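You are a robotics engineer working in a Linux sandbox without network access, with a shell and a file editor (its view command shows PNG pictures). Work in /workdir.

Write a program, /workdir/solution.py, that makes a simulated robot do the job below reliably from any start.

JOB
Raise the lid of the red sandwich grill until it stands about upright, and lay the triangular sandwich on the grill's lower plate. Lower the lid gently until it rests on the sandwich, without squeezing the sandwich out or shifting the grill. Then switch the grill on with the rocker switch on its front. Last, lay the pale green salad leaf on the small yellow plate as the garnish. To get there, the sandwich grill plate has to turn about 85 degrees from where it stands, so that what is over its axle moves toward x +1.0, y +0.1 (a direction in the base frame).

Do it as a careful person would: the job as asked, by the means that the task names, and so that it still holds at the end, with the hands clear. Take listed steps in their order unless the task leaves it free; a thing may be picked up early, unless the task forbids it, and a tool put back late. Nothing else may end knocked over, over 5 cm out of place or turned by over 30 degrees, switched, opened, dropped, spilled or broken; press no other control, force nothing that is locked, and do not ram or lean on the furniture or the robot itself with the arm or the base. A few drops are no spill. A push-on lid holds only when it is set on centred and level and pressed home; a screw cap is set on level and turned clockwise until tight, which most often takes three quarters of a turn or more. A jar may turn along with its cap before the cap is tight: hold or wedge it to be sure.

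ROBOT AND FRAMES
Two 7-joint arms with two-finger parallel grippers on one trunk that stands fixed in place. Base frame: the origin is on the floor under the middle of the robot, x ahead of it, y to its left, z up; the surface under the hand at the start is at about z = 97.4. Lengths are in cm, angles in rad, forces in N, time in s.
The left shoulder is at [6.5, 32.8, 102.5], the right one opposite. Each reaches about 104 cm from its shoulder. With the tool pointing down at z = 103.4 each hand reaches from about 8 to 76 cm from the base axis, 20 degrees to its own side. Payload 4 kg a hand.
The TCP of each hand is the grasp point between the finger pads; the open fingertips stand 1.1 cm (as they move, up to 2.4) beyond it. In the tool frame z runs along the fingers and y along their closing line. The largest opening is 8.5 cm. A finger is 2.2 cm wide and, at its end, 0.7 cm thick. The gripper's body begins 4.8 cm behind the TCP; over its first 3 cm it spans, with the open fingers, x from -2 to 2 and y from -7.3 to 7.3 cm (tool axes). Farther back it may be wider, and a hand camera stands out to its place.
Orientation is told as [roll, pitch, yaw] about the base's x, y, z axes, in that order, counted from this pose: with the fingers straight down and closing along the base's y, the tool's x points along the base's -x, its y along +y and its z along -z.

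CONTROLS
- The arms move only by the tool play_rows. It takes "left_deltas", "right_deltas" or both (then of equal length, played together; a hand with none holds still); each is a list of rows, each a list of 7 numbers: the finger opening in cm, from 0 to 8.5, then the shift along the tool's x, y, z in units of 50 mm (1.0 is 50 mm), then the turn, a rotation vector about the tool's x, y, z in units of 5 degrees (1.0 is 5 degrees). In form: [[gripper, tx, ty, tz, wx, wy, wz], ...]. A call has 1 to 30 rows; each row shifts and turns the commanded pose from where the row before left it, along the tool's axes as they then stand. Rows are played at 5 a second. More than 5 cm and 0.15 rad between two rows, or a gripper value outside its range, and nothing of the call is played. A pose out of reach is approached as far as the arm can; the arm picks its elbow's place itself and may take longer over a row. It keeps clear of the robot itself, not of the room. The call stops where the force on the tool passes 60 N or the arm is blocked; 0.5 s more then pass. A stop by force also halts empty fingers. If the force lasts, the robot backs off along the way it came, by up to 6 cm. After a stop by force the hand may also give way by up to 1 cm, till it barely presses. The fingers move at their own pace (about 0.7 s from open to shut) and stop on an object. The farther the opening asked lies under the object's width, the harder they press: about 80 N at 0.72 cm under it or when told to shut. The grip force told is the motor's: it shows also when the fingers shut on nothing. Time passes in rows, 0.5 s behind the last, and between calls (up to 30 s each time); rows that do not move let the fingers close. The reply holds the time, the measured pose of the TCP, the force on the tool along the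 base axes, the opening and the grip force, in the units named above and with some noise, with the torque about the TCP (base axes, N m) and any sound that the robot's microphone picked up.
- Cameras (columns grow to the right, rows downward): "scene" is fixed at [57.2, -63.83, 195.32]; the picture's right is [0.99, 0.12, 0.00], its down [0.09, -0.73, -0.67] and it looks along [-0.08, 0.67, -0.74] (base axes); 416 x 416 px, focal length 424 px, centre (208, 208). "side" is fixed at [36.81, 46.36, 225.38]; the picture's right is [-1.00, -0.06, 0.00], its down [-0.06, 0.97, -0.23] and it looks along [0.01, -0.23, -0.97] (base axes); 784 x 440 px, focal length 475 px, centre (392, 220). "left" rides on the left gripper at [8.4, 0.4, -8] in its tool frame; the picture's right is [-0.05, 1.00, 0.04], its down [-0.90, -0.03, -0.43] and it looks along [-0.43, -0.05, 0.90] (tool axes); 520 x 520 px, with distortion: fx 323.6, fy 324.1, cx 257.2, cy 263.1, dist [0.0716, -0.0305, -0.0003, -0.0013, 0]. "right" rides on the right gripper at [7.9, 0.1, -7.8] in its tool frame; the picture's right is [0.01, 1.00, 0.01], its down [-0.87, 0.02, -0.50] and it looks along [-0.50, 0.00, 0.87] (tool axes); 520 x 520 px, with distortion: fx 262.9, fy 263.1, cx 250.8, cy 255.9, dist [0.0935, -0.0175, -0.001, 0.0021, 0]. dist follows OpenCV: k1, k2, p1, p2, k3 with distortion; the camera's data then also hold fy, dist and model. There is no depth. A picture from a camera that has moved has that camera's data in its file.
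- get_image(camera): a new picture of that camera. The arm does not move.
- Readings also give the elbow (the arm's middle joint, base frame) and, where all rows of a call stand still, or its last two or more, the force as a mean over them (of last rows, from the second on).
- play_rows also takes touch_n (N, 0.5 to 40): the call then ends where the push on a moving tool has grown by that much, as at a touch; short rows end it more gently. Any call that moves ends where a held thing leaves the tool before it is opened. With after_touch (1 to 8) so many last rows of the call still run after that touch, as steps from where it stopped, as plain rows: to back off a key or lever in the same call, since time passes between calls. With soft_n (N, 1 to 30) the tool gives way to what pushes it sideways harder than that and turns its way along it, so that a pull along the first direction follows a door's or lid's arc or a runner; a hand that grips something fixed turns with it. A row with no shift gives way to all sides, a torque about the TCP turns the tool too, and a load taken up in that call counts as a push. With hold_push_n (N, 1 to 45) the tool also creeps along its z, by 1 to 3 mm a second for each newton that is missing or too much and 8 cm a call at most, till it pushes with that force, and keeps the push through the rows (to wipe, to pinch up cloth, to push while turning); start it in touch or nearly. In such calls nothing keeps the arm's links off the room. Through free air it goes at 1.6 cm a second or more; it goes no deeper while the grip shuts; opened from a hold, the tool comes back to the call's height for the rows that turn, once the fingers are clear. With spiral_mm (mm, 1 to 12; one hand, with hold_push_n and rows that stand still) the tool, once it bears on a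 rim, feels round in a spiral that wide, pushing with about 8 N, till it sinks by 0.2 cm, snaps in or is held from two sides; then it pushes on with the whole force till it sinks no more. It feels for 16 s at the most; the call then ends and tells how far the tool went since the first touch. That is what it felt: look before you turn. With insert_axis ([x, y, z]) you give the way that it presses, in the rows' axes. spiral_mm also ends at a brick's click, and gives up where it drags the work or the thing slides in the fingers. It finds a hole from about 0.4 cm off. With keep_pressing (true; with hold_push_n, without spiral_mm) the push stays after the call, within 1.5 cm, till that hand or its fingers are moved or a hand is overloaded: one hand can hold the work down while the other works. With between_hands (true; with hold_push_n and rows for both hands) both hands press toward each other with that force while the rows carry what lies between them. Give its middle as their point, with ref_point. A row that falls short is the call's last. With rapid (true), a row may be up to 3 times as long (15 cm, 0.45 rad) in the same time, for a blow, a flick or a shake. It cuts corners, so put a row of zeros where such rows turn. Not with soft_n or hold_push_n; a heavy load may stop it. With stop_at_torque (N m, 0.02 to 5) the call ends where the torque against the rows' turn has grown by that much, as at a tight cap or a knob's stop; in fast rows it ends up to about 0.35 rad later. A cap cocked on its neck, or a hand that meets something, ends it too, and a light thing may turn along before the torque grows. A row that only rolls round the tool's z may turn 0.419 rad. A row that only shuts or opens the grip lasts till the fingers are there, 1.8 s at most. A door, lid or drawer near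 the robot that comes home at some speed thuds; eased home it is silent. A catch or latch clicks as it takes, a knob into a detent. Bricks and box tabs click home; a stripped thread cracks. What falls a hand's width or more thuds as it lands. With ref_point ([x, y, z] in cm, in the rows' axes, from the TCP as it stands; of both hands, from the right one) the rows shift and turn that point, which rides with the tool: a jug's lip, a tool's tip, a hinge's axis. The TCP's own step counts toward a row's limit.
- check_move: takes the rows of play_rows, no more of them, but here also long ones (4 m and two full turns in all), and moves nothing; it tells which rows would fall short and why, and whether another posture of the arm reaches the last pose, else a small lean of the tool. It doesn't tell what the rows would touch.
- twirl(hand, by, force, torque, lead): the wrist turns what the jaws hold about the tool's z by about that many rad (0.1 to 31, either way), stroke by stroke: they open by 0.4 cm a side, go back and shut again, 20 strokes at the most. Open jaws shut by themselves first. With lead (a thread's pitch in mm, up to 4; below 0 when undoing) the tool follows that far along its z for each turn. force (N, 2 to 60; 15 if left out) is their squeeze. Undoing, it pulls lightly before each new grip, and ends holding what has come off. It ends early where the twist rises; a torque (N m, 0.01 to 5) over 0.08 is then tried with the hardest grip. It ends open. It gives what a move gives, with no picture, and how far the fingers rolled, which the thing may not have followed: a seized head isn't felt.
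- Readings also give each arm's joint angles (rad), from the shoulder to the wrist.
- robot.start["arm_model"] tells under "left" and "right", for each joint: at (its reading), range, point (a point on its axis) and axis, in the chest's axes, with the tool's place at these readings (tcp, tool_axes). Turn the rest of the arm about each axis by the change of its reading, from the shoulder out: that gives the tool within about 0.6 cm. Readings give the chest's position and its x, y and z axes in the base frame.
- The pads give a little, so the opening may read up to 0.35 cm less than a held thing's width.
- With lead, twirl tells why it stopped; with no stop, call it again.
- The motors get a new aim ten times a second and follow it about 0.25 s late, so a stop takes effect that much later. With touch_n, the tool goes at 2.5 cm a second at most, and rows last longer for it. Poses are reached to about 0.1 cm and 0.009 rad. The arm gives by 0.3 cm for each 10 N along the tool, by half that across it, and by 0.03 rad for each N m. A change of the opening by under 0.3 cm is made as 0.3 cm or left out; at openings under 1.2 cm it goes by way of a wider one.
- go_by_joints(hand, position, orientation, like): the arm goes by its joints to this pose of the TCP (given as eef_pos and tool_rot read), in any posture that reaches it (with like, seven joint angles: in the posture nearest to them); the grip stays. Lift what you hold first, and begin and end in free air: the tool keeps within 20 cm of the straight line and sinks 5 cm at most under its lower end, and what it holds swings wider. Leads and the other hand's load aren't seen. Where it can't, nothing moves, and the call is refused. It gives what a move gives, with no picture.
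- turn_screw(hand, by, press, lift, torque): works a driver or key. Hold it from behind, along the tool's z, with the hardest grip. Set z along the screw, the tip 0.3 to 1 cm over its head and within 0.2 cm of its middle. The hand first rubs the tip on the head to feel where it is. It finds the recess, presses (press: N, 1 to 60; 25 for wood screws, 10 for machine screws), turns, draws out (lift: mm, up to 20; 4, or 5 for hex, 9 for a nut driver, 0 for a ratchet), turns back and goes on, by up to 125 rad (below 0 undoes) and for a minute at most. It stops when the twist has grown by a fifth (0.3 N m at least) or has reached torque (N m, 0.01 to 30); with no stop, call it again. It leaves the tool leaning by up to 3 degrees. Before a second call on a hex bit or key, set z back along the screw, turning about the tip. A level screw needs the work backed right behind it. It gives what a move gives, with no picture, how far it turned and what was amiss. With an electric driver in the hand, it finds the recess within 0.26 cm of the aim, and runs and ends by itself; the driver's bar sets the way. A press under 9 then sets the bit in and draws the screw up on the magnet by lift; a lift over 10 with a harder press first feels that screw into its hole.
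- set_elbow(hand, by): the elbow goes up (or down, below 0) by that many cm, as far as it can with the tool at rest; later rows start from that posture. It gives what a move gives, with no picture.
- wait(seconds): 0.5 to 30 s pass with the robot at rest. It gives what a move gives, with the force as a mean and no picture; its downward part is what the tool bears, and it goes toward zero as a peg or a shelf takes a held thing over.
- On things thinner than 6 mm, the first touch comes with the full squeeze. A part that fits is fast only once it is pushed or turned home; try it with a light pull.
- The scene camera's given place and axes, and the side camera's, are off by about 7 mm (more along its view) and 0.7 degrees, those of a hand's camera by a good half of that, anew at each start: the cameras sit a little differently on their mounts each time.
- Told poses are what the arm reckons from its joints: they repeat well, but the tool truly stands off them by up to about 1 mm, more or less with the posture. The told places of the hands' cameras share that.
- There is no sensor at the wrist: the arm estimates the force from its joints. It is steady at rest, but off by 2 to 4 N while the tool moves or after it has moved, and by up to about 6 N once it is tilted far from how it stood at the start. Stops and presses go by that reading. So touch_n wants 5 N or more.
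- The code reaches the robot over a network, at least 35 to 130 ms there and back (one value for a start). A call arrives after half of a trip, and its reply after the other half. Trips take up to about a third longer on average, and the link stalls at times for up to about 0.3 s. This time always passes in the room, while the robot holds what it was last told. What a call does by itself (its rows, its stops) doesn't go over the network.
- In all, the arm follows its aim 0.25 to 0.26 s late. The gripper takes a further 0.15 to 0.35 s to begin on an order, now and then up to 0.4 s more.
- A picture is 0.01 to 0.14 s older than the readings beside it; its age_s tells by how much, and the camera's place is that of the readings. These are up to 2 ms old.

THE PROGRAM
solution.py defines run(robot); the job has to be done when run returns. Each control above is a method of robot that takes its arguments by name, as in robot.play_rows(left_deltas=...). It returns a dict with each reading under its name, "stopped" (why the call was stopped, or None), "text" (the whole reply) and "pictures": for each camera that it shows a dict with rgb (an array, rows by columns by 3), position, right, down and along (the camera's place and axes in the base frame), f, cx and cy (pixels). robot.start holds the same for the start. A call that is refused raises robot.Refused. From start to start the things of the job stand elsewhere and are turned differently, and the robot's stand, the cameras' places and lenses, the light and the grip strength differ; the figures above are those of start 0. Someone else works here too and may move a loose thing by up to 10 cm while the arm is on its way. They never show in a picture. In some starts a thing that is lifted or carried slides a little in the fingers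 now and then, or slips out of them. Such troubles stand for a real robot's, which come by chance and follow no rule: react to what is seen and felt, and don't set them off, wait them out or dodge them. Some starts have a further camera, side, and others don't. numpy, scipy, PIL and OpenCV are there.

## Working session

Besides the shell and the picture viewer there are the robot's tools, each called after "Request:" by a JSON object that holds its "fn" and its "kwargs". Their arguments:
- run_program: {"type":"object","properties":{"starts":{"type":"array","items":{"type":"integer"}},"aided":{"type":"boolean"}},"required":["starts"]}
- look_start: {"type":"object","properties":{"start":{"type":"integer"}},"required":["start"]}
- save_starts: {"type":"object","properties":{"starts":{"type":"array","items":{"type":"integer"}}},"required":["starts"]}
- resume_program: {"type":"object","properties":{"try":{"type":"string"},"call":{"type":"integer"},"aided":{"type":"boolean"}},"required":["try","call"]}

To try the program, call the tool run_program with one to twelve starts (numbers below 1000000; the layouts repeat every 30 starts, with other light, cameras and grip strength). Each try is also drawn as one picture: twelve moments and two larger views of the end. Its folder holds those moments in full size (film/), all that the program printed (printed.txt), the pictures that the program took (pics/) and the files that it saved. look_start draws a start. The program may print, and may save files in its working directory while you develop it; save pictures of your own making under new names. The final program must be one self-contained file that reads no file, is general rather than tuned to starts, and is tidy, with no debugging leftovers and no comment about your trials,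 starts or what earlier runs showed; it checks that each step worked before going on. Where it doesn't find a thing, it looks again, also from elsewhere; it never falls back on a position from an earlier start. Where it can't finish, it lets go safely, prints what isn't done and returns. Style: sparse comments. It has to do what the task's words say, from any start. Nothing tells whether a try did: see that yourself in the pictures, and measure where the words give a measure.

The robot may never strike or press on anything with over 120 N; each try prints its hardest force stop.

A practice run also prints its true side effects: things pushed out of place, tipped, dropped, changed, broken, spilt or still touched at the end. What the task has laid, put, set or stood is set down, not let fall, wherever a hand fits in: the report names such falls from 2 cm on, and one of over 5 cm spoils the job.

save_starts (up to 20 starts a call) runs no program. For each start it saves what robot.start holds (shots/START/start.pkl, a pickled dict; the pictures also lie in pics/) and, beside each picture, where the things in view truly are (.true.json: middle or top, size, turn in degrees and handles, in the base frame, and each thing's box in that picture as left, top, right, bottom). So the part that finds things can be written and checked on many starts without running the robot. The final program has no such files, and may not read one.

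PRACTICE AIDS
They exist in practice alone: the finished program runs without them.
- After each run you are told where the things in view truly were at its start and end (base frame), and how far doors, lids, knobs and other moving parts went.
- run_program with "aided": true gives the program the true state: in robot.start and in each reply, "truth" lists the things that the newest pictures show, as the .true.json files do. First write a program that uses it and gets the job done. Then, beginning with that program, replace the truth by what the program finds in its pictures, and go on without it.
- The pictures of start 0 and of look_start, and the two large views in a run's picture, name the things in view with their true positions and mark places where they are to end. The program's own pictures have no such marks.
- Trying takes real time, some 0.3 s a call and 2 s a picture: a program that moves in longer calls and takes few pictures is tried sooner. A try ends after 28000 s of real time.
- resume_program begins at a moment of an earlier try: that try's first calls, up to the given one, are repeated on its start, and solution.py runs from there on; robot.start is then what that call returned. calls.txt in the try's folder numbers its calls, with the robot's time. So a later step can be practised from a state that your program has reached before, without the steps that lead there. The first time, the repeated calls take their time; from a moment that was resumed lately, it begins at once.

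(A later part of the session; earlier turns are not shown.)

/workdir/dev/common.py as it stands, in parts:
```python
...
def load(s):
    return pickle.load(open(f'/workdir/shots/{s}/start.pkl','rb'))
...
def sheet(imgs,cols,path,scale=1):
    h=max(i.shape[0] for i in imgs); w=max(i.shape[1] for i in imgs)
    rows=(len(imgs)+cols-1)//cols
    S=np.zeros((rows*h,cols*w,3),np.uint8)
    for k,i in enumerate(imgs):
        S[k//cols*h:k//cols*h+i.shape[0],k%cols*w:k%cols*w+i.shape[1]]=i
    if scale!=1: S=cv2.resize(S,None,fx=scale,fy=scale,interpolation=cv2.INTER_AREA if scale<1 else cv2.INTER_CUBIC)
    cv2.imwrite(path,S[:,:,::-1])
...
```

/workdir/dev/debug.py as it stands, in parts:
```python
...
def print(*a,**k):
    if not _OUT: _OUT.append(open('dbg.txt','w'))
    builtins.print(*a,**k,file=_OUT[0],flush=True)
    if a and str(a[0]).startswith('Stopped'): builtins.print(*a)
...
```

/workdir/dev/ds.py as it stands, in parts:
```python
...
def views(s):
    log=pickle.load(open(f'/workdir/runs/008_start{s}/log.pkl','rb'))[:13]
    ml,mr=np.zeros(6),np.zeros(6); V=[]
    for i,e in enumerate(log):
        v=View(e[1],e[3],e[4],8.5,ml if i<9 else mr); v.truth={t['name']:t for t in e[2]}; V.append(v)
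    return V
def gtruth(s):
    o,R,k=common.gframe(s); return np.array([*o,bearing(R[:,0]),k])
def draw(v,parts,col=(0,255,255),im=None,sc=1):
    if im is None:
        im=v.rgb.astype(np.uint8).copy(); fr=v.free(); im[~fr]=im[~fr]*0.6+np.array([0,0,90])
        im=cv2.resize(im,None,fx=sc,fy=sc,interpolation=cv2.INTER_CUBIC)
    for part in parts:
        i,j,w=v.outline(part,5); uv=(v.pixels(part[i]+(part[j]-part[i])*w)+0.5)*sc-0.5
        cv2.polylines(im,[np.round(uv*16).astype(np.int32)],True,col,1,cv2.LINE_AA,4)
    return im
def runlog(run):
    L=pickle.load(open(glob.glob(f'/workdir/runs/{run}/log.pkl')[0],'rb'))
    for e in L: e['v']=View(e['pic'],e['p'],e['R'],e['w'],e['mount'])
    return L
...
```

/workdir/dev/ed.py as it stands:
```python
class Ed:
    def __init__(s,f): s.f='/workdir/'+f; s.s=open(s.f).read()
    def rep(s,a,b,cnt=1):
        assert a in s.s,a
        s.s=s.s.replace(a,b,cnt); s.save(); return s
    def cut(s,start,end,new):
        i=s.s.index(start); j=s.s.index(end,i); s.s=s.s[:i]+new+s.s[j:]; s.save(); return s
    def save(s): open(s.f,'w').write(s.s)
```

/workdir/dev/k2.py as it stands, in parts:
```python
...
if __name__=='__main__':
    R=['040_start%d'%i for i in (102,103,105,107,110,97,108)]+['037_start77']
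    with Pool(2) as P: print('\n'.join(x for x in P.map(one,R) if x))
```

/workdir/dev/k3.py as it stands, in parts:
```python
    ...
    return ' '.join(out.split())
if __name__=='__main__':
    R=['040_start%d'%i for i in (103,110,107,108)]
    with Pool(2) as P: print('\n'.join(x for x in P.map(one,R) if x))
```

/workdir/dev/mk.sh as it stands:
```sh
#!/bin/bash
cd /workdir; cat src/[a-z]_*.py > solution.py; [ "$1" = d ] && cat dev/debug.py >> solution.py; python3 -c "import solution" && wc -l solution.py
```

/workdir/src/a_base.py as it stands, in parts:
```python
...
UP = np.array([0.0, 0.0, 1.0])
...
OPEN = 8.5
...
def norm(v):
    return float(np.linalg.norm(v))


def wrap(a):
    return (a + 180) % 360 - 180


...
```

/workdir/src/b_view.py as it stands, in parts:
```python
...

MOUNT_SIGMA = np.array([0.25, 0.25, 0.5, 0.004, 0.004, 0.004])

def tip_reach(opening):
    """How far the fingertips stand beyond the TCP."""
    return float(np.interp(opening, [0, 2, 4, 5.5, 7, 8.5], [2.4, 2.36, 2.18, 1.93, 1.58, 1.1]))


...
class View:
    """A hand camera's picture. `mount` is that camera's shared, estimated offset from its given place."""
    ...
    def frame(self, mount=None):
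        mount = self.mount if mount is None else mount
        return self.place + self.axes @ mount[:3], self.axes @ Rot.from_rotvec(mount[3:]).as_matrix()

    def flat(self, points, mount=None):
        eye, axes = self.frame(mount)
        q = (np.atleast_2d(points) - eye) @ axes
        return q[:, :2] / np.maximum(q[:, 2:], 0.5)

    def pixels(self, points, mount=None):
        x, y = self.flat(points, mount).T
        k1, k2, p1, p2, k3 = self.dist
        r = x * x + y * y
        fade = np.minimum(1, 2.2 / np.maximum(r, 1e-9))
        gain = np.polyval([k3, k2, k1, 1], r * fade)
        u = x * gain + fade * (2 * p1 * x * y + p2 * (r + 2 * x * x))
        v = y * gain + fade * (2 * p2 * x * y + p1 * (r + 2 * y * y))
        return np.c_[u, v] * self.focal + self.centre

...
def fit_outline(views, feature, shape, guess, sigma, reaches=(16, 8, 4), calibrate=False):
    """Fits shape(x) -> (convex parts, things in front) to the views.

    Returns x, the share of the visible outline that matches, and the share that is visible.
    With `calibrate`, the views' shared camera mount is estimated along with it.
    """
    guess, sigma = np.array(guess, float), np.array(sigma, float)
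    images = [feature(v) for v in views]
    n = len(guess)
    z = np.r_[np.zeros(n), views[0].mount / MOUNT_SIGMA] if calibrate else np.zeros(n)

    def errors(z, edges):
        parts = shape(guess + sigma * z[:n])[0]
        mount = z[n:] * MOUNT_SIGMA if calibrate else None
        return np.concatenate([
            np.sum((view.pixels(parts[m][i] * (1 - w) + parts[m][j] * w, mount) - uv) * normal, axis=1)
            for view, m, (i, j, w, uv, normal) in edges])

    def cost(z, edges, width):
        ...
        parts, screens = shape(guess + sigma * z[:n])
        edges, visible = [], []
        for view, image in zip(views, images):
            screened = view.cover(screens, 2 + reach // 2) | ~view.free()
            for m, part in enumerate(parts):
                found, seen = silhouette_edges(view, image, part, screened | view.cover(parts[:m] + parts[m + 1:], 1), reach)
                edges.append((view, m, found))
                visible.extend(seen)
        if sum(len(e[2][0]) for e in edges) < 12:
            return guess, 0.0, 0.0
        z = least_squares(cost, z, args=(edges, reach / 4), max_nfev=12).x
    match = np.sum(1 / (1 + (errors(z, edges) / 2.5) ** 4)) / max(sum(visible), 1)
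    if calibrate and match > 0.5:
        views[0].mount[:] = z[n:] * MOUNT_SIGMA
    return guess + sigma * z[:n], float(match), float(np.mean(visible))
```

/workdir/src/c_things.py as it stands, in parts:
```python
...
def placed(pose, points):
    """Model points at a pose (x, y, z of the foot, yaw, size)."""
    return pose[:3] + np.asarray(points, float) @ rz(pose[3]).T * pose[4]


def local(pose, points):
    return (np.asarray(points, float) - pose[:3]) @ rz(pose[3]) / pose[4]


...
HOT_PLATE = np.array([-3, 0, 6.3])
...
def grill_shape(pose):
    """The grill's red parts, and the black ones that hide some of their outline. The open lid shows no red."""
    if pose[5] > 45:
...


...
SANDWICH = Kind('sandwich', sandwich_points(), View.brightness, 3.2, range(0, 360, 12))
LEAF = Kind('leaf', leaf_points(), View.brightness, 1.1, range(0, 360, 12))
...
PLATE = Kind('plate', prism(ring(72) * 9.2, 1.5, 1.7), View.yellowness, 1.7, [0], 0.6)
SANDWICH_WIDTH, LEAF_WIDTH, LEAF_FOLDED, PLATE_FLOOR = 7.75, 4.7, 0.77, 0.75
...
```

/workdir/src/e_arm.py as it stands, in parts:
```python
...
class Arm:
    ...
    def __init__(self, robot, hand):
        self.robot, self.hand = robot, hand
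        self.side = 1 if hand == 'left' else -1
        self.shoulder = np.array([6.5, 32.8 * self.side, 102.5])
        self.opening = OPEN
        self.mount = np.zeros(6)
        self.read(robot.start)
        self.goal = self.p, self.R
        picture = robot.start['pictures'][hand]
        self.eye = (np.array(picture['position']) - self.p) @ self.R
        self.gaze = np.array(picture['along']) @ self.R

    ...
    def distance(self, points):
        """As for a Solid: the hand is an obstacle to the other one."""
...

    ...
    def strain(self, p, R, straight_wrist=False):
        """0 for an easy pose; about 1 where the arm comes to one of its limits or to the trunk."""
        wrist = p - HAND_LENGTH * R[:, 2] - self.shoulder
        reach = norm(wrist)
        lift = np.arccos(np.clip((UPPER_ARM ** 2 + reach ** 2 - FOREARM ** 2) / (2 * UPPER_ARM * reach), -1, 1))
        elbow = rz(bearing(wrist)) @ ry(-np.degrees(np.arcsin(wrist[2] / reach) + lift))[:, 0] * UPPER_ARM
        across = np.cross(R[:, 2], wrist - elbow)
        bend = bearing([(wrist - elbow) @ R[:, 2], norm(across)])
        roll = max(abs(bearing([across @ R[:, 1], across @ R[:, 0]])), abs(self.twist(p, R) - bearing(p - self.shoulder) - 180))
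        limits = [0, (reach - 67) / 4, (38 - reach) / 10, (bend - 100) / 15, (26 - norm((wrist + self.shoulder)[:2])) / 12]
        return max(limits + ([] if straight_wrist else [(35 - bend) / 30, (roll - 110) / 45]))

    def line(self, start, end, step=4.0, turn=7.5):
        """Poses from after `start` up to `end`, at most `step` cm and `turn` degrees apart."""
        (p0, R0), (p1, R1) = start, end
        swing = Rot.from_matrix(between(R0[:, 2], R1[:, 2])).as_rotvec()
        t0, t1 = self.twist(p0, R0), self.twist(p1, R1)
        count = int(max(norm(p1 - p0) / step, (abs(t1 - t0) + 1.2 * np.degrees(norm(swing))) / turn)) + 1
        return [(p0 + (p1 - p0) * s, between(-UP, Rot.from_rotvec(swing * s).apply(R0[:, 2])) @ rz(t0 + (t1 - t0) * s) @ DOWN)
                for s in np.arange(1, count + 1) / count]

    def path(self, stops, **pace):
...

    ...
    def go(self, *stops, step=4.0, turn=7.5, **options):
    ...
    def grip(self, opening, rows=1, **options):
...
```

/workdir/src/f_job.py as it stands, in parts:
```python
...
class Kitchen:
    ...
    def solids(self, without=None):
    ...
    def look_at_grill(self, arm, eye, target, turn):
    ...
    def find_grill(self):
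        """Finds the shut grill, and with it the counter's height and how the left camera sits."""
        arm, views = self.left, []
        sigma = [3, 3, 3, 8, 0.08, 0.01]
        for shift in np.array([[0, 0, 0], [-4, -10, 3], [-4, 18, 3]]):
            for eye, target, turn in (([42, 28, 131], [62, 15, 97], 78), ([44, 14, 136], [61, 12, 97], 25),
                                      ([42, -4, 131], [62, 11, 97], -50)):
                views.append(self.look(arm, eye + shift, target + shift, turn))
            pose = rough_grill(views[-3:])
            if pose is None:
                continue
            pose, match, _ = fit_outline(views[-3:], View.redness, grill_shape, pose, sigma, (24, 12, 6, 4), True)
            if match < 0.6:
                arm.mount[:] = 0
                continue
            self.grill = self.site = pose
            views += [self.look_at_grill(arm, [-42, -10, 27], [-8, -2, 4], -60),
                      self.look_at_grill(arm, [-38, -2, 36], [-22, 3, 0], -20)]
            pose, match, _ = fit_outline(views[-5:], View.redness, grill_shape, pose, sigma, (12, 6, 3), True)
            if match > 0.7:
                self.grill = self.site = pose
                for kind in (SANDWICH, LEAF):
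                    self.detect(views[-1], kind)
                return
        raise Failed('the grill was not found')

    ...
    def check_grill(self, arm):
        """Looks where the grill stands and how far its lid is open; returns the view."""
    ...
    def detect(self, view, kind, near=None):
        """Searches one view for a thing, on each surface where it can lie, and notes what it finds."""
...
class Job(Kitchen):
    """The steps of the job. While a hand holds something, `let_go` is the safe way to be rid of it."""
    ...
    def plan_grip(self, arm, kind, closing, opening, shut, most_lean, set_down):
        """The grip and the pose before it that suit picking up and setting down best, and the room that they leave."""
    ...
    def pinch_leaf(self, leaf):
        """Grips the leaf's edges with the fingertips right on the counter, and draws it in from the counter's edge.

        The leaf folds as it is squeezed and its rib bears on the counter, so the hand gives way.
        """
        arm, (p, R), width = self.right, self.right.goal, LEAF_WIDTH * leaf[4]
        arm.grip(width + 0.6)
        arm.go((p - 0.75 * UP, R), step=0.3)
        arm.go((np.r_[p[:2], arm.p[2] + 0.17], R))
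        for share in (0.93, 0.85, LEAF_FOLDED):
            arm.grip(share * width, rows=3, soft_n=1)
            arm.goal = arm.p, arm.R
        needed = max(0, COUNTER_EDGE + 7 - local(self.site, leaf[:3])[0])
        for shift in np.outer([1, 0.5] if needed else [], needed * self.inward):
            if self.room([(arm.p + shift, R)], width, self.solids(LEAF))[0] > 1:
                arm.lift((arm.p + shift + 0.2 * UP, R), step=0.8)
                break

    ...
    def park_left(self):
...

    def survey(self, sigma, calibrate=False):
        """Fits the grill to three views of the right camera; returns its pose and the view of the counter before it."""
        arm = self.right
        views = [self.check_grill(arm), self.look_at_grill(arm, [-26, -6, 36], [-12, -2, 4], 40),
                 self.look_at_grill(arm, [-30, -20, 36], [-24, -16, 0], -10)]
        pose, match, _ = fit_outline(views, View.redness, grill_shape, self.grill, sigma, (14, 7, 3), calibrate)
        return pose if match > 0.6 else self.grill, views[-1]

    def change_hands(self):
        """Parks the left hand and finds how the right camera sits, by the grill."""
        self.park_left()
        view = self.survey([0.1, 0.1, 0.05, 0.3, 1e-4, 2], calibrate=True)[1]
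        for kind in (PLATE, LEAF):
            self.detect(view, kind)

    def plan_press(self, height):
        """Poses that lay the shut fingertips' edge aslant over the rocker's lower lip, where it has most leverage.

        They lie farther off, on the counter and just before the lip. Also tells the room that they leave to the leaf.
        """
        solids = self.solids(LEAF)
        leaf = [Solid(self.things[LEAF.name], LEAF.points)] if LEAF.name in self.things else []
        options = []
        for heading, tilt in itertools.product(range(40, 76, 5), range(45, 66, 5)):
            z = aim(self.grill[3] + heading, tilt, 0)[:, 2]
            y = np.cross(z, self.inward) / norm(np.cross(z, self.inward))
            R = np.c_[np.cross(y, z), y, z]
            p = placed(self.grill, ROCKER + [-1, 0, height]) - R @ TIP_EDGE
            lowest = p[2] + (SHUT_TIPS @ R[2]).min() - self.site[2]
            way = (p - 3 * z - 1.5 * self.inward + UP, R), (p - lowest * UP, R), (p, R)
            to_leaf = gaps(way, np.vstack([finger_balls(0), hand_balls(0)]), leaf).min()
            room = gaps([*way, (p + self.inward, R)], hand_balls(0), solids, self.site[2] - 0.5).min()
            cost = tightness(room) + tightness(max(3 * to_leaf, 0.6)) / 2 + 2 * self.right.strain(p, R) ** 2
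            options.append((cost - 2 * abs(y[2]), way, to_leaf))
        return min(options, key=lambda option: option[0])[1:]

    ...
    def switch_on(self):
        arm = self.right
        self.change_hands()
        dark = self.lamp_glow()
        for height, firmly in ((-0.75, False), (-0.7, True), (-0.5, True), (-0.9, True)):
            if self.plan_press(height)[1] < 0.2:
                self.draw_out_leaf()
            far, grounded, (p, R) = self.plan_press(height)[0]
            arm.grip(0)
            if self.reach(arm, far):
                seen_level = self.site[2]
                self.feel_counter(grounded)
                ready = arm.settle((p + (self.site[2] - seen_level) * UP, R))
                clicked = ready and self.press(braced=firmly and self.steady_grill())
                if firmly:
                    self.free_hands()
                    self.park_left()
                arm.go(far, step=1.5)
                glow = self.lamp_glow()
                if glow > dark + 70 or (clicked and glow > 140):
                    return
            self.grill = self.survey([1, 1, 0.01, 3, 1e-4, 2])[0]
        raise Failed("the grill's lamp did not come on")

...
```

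```bash
cd /workdir; python3 - <<'E'
import sys; sys.path.insert(0,'dev')
from ed import Ed
e=Ed('src/b_view.py')
e.rep("MOUNT_SIGMA = np.array([0.25, 0.25, 0.5, 0.004, 0.004, 0.004])","MOUNT_SIGMA = np.array([0.25, 0.25, 0.5, 0.004, 0.004, 0.004, 0.015])")
e.rep("Rot.from_rotvec(mount[3:])","Rot.from_rotvec(mount[3:6])")
e.rep("""        x, y = self.flat(points, mount).T
""","""        mount = self.mount if mount is None else mount
        x, y = self.flat(points, mount).T
""")
e.rep("np.c_[u, v] * self.focal + self.centre","np.c_[u, v] * self.focal * (1 + mount[6]) + self.centre")
Ed('src/e_arm.py').rep("np.zeros(6)","np.zeros(7)")
Ed('dev/ds.py').rep("e['w'],e['mount'])","e['w'],np.r_[e['mount'],0][:7])")
E
cd dev; cat > k4.py <<'E'
from ds import *
import ds,os
from multiprocessing import Pool
U=[1,1,1,57,57,57,100]
def one(r):
    L=runlog(r); I=[i for i,e in enumerate(L) if e['hand']=='right'][:3]; out=r.replace('_start','/')
    m=np.zeros(7); V=[View(e['pic'],e['p'],e['R'],e['w'],m) for e in L[:5]]
    sig=[3, 3, 3, 8, 0.08, 0.01]
    g,mt,_=fit_outline(V[:3],View.redness,grill_shape,L[5]['site'],sig,(24,12,6,4),True)
    g,mt,_=fit_outline(V,View.redness,grill_shape,g,sig,(12,6,3),True)
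    out+=' L %.2f %s'%(mt,(m*U).round(1))+str(((g-L[5]['site'])*[1,1,1,1,100,1])[:5].round(1))
    g[5]=L[I[0]]['grill'][5]
    m=np.zeros(7); V=[View(L[i]['pic'],L[i]['p'],L[i]['R'],L[i]['w'],m) for i in I]
    p,mt,v=fit_outline(V,View.redness,grill_shape,g,[0.1,0.1,0.05,0.3,1e-4,0.5],(20,12,7,3),True)
    out+=' R %.2f %s'%(mt,(m*U).round(1))
    return ' '.join(out.split())
if __name__=='__main__':
    R=['040_start%d'%i for i in (102,103,105,107,110,97,108)]+['037_start77']
    with Pool(2) as P: print('\n'.join(x for x in P.map(one,R) if x))
E
python3 k4.py
```

```text
040/102 L 0.98 [ 0.2 -0.1 0. 0.3 0. -0.1 -0.3][ 0. 0. 0. -0. 0.1] R 0.67 [-0.2 0. 0.2 -0. -0.3 -0.2 -0.7]
040/103 L 0.98 [-0.6 0.1 -0.2 -0.2 -0.3 -0.1 0.7][ 0. 0. -0.1 0. -0.1] R 0.39 [0. 0. 0. 0. 0. 0. 0.]
040/105 L 0.99 [ 0. -0.3 0.1 0.1 0. 0.2 0.7][ 0. -0. -0. 0.1 -0.2] R 0.56 [ 0.4 -0.1 0.3 0. 0.2 0.2 -0.4]
040/107 L 0.99 [-0.2 0.2 -0.3 -0.4 0.1 -0.1 0.4][ 0. -0. -0. 0. -0.1] R 0.67 [ 0.3 -0.1 0.7 0.1 0.1 0.3 1.3]
040/110 L 0.98 [ 0.4 0.3 -0.3 -0.2 0.2 -0.1 0. ][-0. -0. 0. -0. -0.1] R 0.39 [0. 0. 0. 0. 0. 0. 0.]
040/97 L 0.99 [ 0. -0.2 -0.3 0.1 0.1 0.1 -0.1][ 0. -0. -0. 0. 0.] R 0.64 [-0.1 0.1 0.5 0. -0.2 0. 0.9]
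040/108 L 0.99 [-0.2 -0.2 -0.1 0. -0. 0. 0.7][ 0.1 -0. -0.2 0. 0.1] R 0.93 [ 0.1 0.1 0.2 -0.1 0.1 0.1 0. ]
037/77 L 0.89 [-0.3 0.1 -0.3 -0.1 -0.2 0.2 -0.1][ 0. -0. 0. 0. -0.2] R 0.67 [ 0.2 -0.2 0.1 0. 0.1 -0. -0.4]
```

```bash
cd /workdir/dev; cat > k5.py <<'E'
from ds import *
import ds
U=[1,1,1,57,57,57,100]
ls=ds.least_squares
def spy(f,z,**k):
    r=ls(f,z,**k); print('  nfev',r.nfev,'cost %.0f->%.0f'%(0.5*np.sum(f(z,*k['args'])**2),r.cost),r.x.round(1)); spy.last=(r.x,k['args']); return r
ds.least_squares=spy
ims=[]
for r in sys.argv[1:]:
    L=runlog(r); I=[i for i,e in enumerate(L) if e['hand']=='right'][:3]; g=L[I[0]]['grill']
    m=np.zeros(7); V=[View(L[i]['pic'],L[i]['p'],L[i]['R'],L[i]['w'],m) for i in I]
    p,mt,v=fit_outline(V,View.redness,grill_shape,g,[0.1,0.1,0.05,0.3,1e-4,0.5],(20,12,7,3),True)
    m[:]=spy.last[0][6:]*MOUNT_SIGMA; print(r,mt,m*U,[L[i]['pic']['age_s'] for i in I])
    for v in V:
        im=draw(v,grill_shape(p)[0])
        ims.append(cv2.resize(im,None,fx=0.85,fy=0.85,interpolation=cv2.INTER_AREA))
sheet(ims,3,'../pics/s.png')
E
python3 k5.py 040_start110 040_start103
```

```text
  nfev 8 cost 849->82 [ 1.1  0.1 -0.2 -0.8 -0.1  0.2  1.5 -1.9 -1.5  0.9  1.  -1.1 -0.3]
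  nfev 7 cost 55->53 [ 0.7  0.6 -0.  -0.6 -0.1  0.2  1.4 -1.7 -1.   0.8  1.1 -1.5 -0.8]
  nfev 12 cost 32->23 [ 0.7  0.7  0.2 -0.7 -0.   0.4  1.1 -1.4 -1.1  1.2  0.8 -0.8 -0.5]
  nfev 12 cost 10->6 [-0.1  0.9 -0.1 -0.7 -0.   0.6  0.5 -0.8 -0.6  0.8  0.5 -0.3 -0.5]
040_start110 0.3880177025291357 [ 0.12 -0.2  -0.29  0.19  0.11 -0.08 -0.77] [0.036, 0.044, 0.02]
  nfev 8 cost 847->94 [ 1.4  1.1 -0.1 -1.1 -0.1  0.1 -1.8  0.8  0.3 -0.9 -1.4 -0.2  0.3]
  nfev 6 cost 55->53 [ 1.4  1.   0.1 -0.7 -0.1  0.1 -1.8  0.9  0.6 -0.9 -1.3 -0.3  0.1]
  nfev 7 cost 25->22 [ 1.6  0.4 -0.2 -0.6 -0.1 -0.1 -1.7  1.1  0.1 -0.5 -1.1 -0.3  0.4]
  nfev 11 cost 11->8 [ 0.6 -0.4  0.1 -0.2  0.  -0.  -1.3  0.8 -0.3 -0.7 -0.7 -0.4  0.3]
040_start103 0.3793137144712504 [-0.33  0.2  -0.13 -0.17 -0.16 -0.08  0.51] [0.101, 0.109, 0.085]
```

View /workdir/pics/s.png

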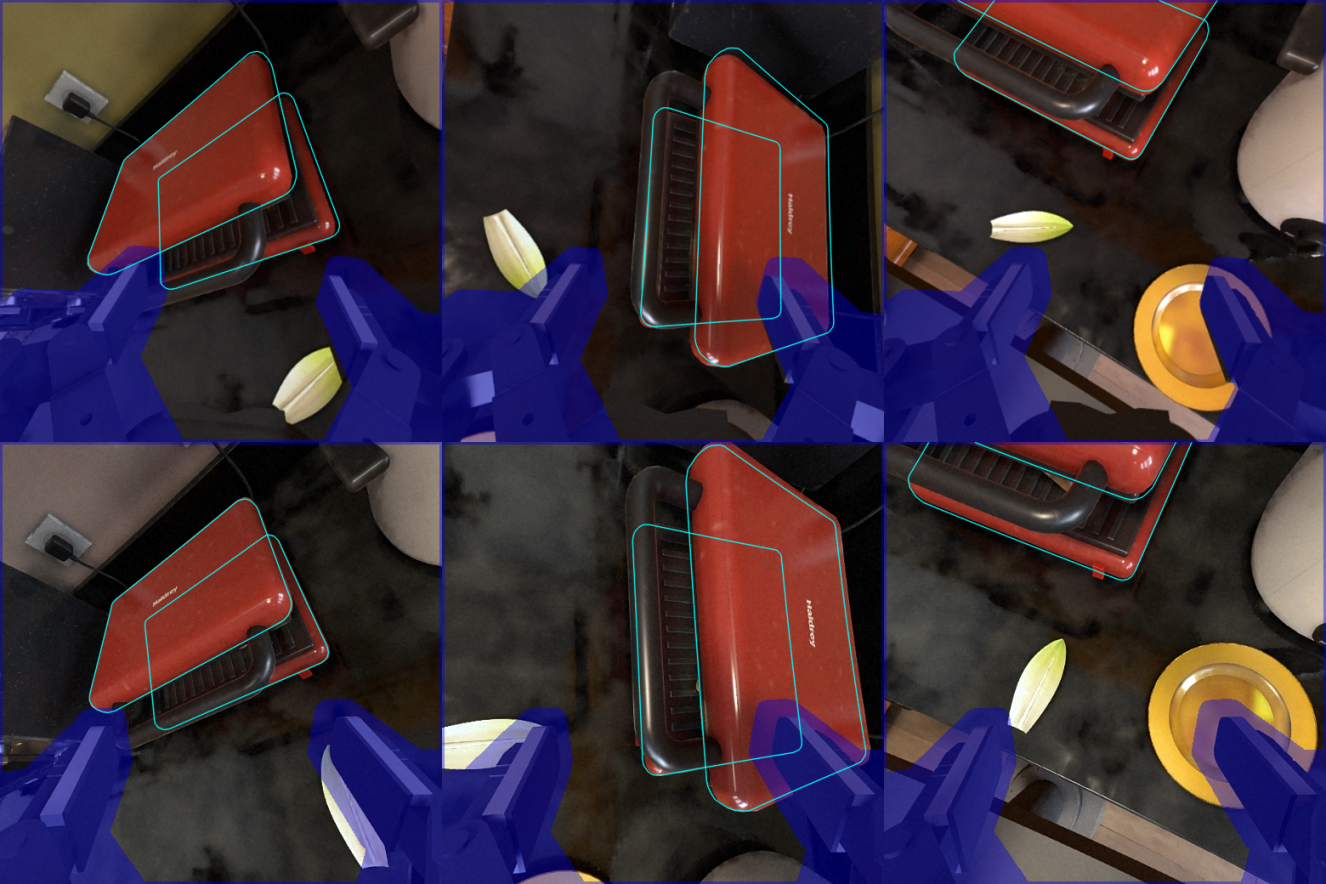

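```bash
cd /workdir; cp src_bak4/b_view.py src/b_view.py; python3 - <<'E'
import sys; sys.path.insert(0,'dev')
from ed import Ed
Ed('src/e_arm.py').rep("np.zeros(7)","np.zeros(6)")
Ed('dev/ds.py').rep("e['w'],np.r_[e['mount'],0][:7])","e['w'],e['mount'])")
e=Ed('src/b_view.py')
e.rep("""    n = len(guess)
    z = np.r_[np.zeros(n), views[0].mount / MOUNT_SIGMA] if calibrate else np.zeros(n)
""","""    n, first_mount = len(guess), views[0].mount.copy()
    z = np.r_[np.zeros(n), first_mount / MOUNT_SIGMA] if calibrate else np.zeros(n)
""")
e.rep("""        if sum(len(e[2][0]) for e in edges) < 12:
            return guess, 0.0, 0.0
        z = least_squares(cost, z, args=(edges, reach / 4), max_nfev=12).x
""","""        if sum(len(e[2][0]) for e in edges) < 12:
            views[0].mount[:] = first_mount
            return guess, 0.0, 0.0
        z = least_squares(cost, z, args=(edges, reach / 4), max_nfev=12).x
        if calibrate:
            views[0].mount[:] = z[n:] * MOUNT_SIGMA
""")
e.rep("""    if calibrate and match > 0.5:
        views[0].mount[:] = z[n:] * MOUNT_SIGMA
""","""    if match < 0.6:
        views[0].mount[:] = first_mount
""")
Ed('src/f_job.py').rep("""                arm.mount[:] = 0
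""","")
E
cd dev; sed -i 's/np.zeros(7)/np.zeros(6)/g; s/,57,100\]/,57]/' k4.py; python3 k4.py
```

```text
040/102 L 0.98 [ 0.2 -0.1 -0. 0.3 0. -0.1][ 0. 0. -0. -0. -0.] R 0.94 [-0.3 0.1 0.1 -0.1 -0.3 -0.1]
040/103 L 0.98 [-0.6 0.1 -0.1 -0.2 -0.3 -0.1][ 0. 0. -0. 0. -0.] R 0.94 [-0.4 0.3 0.4 -0.2 -0.3 -0.1]
040/105 L 0.99 [ 0. -0.3 0.2 0.1 0. 0.2][ 0. -0. -0. -0. -0.] R 0.93 [ 0.6 -0.1 0.6 0.1 0.3 0.2]
040/107 L 0.99 [-0.2 0.2 -0.3 -0.4 0.1 -0.1][-0. 0. 0. 0. 0.] R 0.93 [ 0.4 -0.2 1.5 0. 0.3 0.2]
040/110 L 0.99 [ 0.4 0.3 -0.3 -0.1 0.2 -0.1][ 0. 0. -0. -0. 0.] R 0.94 [ 0.4 -0.4 -0.9 0.2 0.2 -0.3]
040/97 L 0.98 [ 0. -0.2 -0.3 0.1 0.2 0.1][-0. -0. 0. -0. -0.] R 0.94 [-0.1 0.1 0.9 0. -0.2 0.1]
040/108 L 0.99 [-0.2 -0.2 -0.1 0. -0. 0.1][ 0. -0. -0.1 0. 0.1] R 0.94 [ 0.1 0.1 0.1 -0.1 0.1 0. ]
037/77 L 0.98 [-0.2 0.1 -0.9 -0.1 -0.2 0.2][-0. 0. -0. 0. 0.8] R 0.93 [ 0.1 0.1 -0.9 -0. 0.3 -0.2]
```

```bash
cd /workdir; python3 - <<'E'
import sys; sys.path.insert(0,'dev')
from ed import Ed
e=Ed('src/f_job.py')
e.cut("    def survey(","    def plan_press(",'''    def survey(self, sigma, calibrate=False):
        """Fits the grill to three views of the right camera; returns the view of the counter before it."""
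        views = [self.look_at_grill(self.right, [-34, -20, 34], [-7, 0, 5], -50),
                 self.look_at_grill(self.right, [-26, -6, 36], [-12, -2, 4], 40),
                 self.look_at_grill(self.right, [-30, -20, 36], [-24, -16, 0], -10)]
        for _ in range(2):
            pose, match, _ = fit_outline(views, View.redness, grill_shape, self.grill, sigma, (24, 14, 7, 3), calibrate)
            if match > 0.75:
                self.grill = pose
                break
            self.check_grill(self.right)
        return views[-1]

    def change_hands(self):
        """Parks the left hand and finds how the right camera sits, by the grill."""
        self.park_left()
        view = self.survey([0.1, 0.1, 0.05, 0.3, 1e-4, 1], calibrate=True)
        for kind in (PLATE, LEAF):
            self.detect(view, kind)

''')
e.rep("self.grill = self.survey([1, 1, 0.01, 3, 1e-4, 2])[0]","self.survey([1, 1, 0.01, 3, 1e-4, 2])")
e.rep('''        arm.grip(width + 0.6)
        arm.go((p - 0.75 * UP, R), step=0.3)
        arm.go((np.r_[p[:2], arm.p[2] + 0.17], R))
''','''        stretch = (tip_reach(arm.opening) - tip_reach(0.93 * width)) * R[2, 2]
        arm.go((p - (0.6 + stretch) * UP, R), step=0.3)
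        arm.go((np.r_[p[:2], arm.p[2] + stretch + 0.05], R))
''')
e=Ed('src/e_arm.py')
e.rep("[(35 - bend) / 30, (roll - 110) / 45]","[(35 - bend) / 30, (roll - 110) / 45, (roll - 150) / 5]")
e.rep("""        count = int(max(norm(p1 - p0)""","""        if abs(t1 - t0) > 330:
            t1 = t0 + wrap(t1 - t0)
        count = int(max(norm(p1 - p0)""")
E
dev/mk.sh d; python3 dev/smoke.py | tail -3; cat dev/p1.py | head -50
```

```text
1410 solution.py
Stopped: the leaf did not get onto the plate. Not done: laying the leaf on the plate.
calls 168
from ds import *
import re
for r in sorted(glob.glob('/workdir/runs/'+sys.argv[1]+'*')):
    r=r.split('/')[-1]; s=int(r.split('start')[1])
    try: L=runlog(r)
    except IndexError: continue
    g=gtruth(s)
    if s==29: print(L[-1]['truth']['sandwich grill switch'],L[5]['truth']['sandwich grill switch'])
    V=[e for e in L if e['who'].startswith('switch_on')][::2]
    for e in V:
        tips=box([-1.1,-0.7,2.4],[1.1,0.7,2.4])[::2]
        c=local(g,e['p']+tips@e['R'].T+1.2*rz(g[3])[:,0])-ROCKER
        print(r,'leaf' in e['things'] and local(g,e['things']['leaf'][:3])[:2],local(g,e['truth']['endive leaf']['centre'])[:2],*c[np.argsort(-c[:,0])])
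```

```bash
cd /workdir/dev; grep -n "def " common.py; cat > q1.py <<'E'
from ds import *
import json,pickle
class Rb:
    start=pickle.load(open('/workdir/shots/0/start.pkl','rb'))
rng=np.random.default_rng(0); bad=[]; n=0; draws=0; nl=0
for s in range(30):
    T={}
    for f in glob.glob(f'/workdir/shots/{s}/pics/*.true.json'):
        d=json.load(open(f)); 
        for t in (d if isinstance(d,list) else d['things']): T[t['name']]=t
    g=gtruth(s); J=Job(Rb()); J.site=np.r_[g,0]
    P=lambda nm:np.r_[T[nm]['centre'][:2],g[2],rng.uniform(0,360),g[4]]
    for it in range(8):
        J.things={'sandwich':P('sandwich'),'leaf':P('endive leaf'),'plate':P('used plate')}
        for kind,arm,ang in ((SANDWICH,J.left,100),(LEAF,J.right,12.3)):
            J.grill=np.r_[g,ang]
            if kind is LEAF: del J.things['sandwich']
            a=rng.uniform(0,6.3); t=J.things[kind.name]; t[:2]+=rng.uniform(0,10)*np.array([np.cos(a),np.sin(a)])*(it>1)
            pts=placed(t,kind.points)
            if min(so.distance(pts).min() for so in J.solids(kind))<0.5 or local(J.site,t[:3])[0]<-37: continue
            if kind is SANDWICH:
                (p,R),_,room=J.plan_grip(arm,kind,90,OPEN,6.5,40,placed(J.grill,HOT_PLATE)); n+=1
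                if room<0.3 or arm.strain(p,R)>1: print('sw',s,it,local(J.site,t[:3])[:2].round(),round(t[3]),'room%.1f strain%.1f'%(room,arm.strain(p,R)))
            else:
                (p,R),_,room=J.plan_grip(arm,kind,0,6.6,3.5,30,placed(J.things['plate'],PLATE_FLOOR*UP)); nl+=1; draws+=room<0.3
                if (room>=0.3 and arm.strain(p,R)>1) or (room<0.3 and local(J.site,t[:3])[0]<-26): print('lf',s,it,local(J.site,t[:3])[:2].round(),round(t[3]),'room%.1f strain%.1f'%(room,arm.strain(p,R)))
print(n,nl,draws)
E
time python3 q1.py
```

```text
2:def load(s):
4:def truth(s):
9:def sheet(imgs,cols,path,scale=1):
18:def loadpic(png):
24:def label(im,t):
27:def gframe(s):
34:def proj(p,X):
40:def ray(p,uv):
46:def tri(rs):
49:def tri_pics(run,s,obs,cam='left'):
sw 9 3 [-23.  33.] 274 room0.0 strain0.2
sw 9 4 [-21.  43.] 299 room0.2 strain0.2
sw 9 6 [-18.  36.] 101 room-1.5 strain0.3
sw 9 7 [-20.  36.] 83 room-1.3 strain0.4
lf 12 4 [-26.   9.] 5 room-0.2 strain0.0
sw 17 1 [-28.  37.] 188 room3.6 strain1.0
sw 17 5 [-30.  34.] 27 room4.0 strain1.3
sw 17 6 [-29.  38.] 203 room3.6 strain1.1
sw 18 4 [-21.  32.] 110 room-0.7 strain0.2
sw 20 2 [-17.  28.] 326 room-0.4 strain0.0
sw 23 7 [-19.  28.] 143 room0.2 strain0.0
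lf 24 4 [-22.   2.] 293 room1.0 strain1.0
lf 26 7 [-21.  -8.] 283 room0.7 strain1.1
lf 28 4 [-26.  -6.] 355 room-0.5 strain0.0
202 215 24
real	0m25.630s
user	0m18.245s
sys	0m7.563s
```

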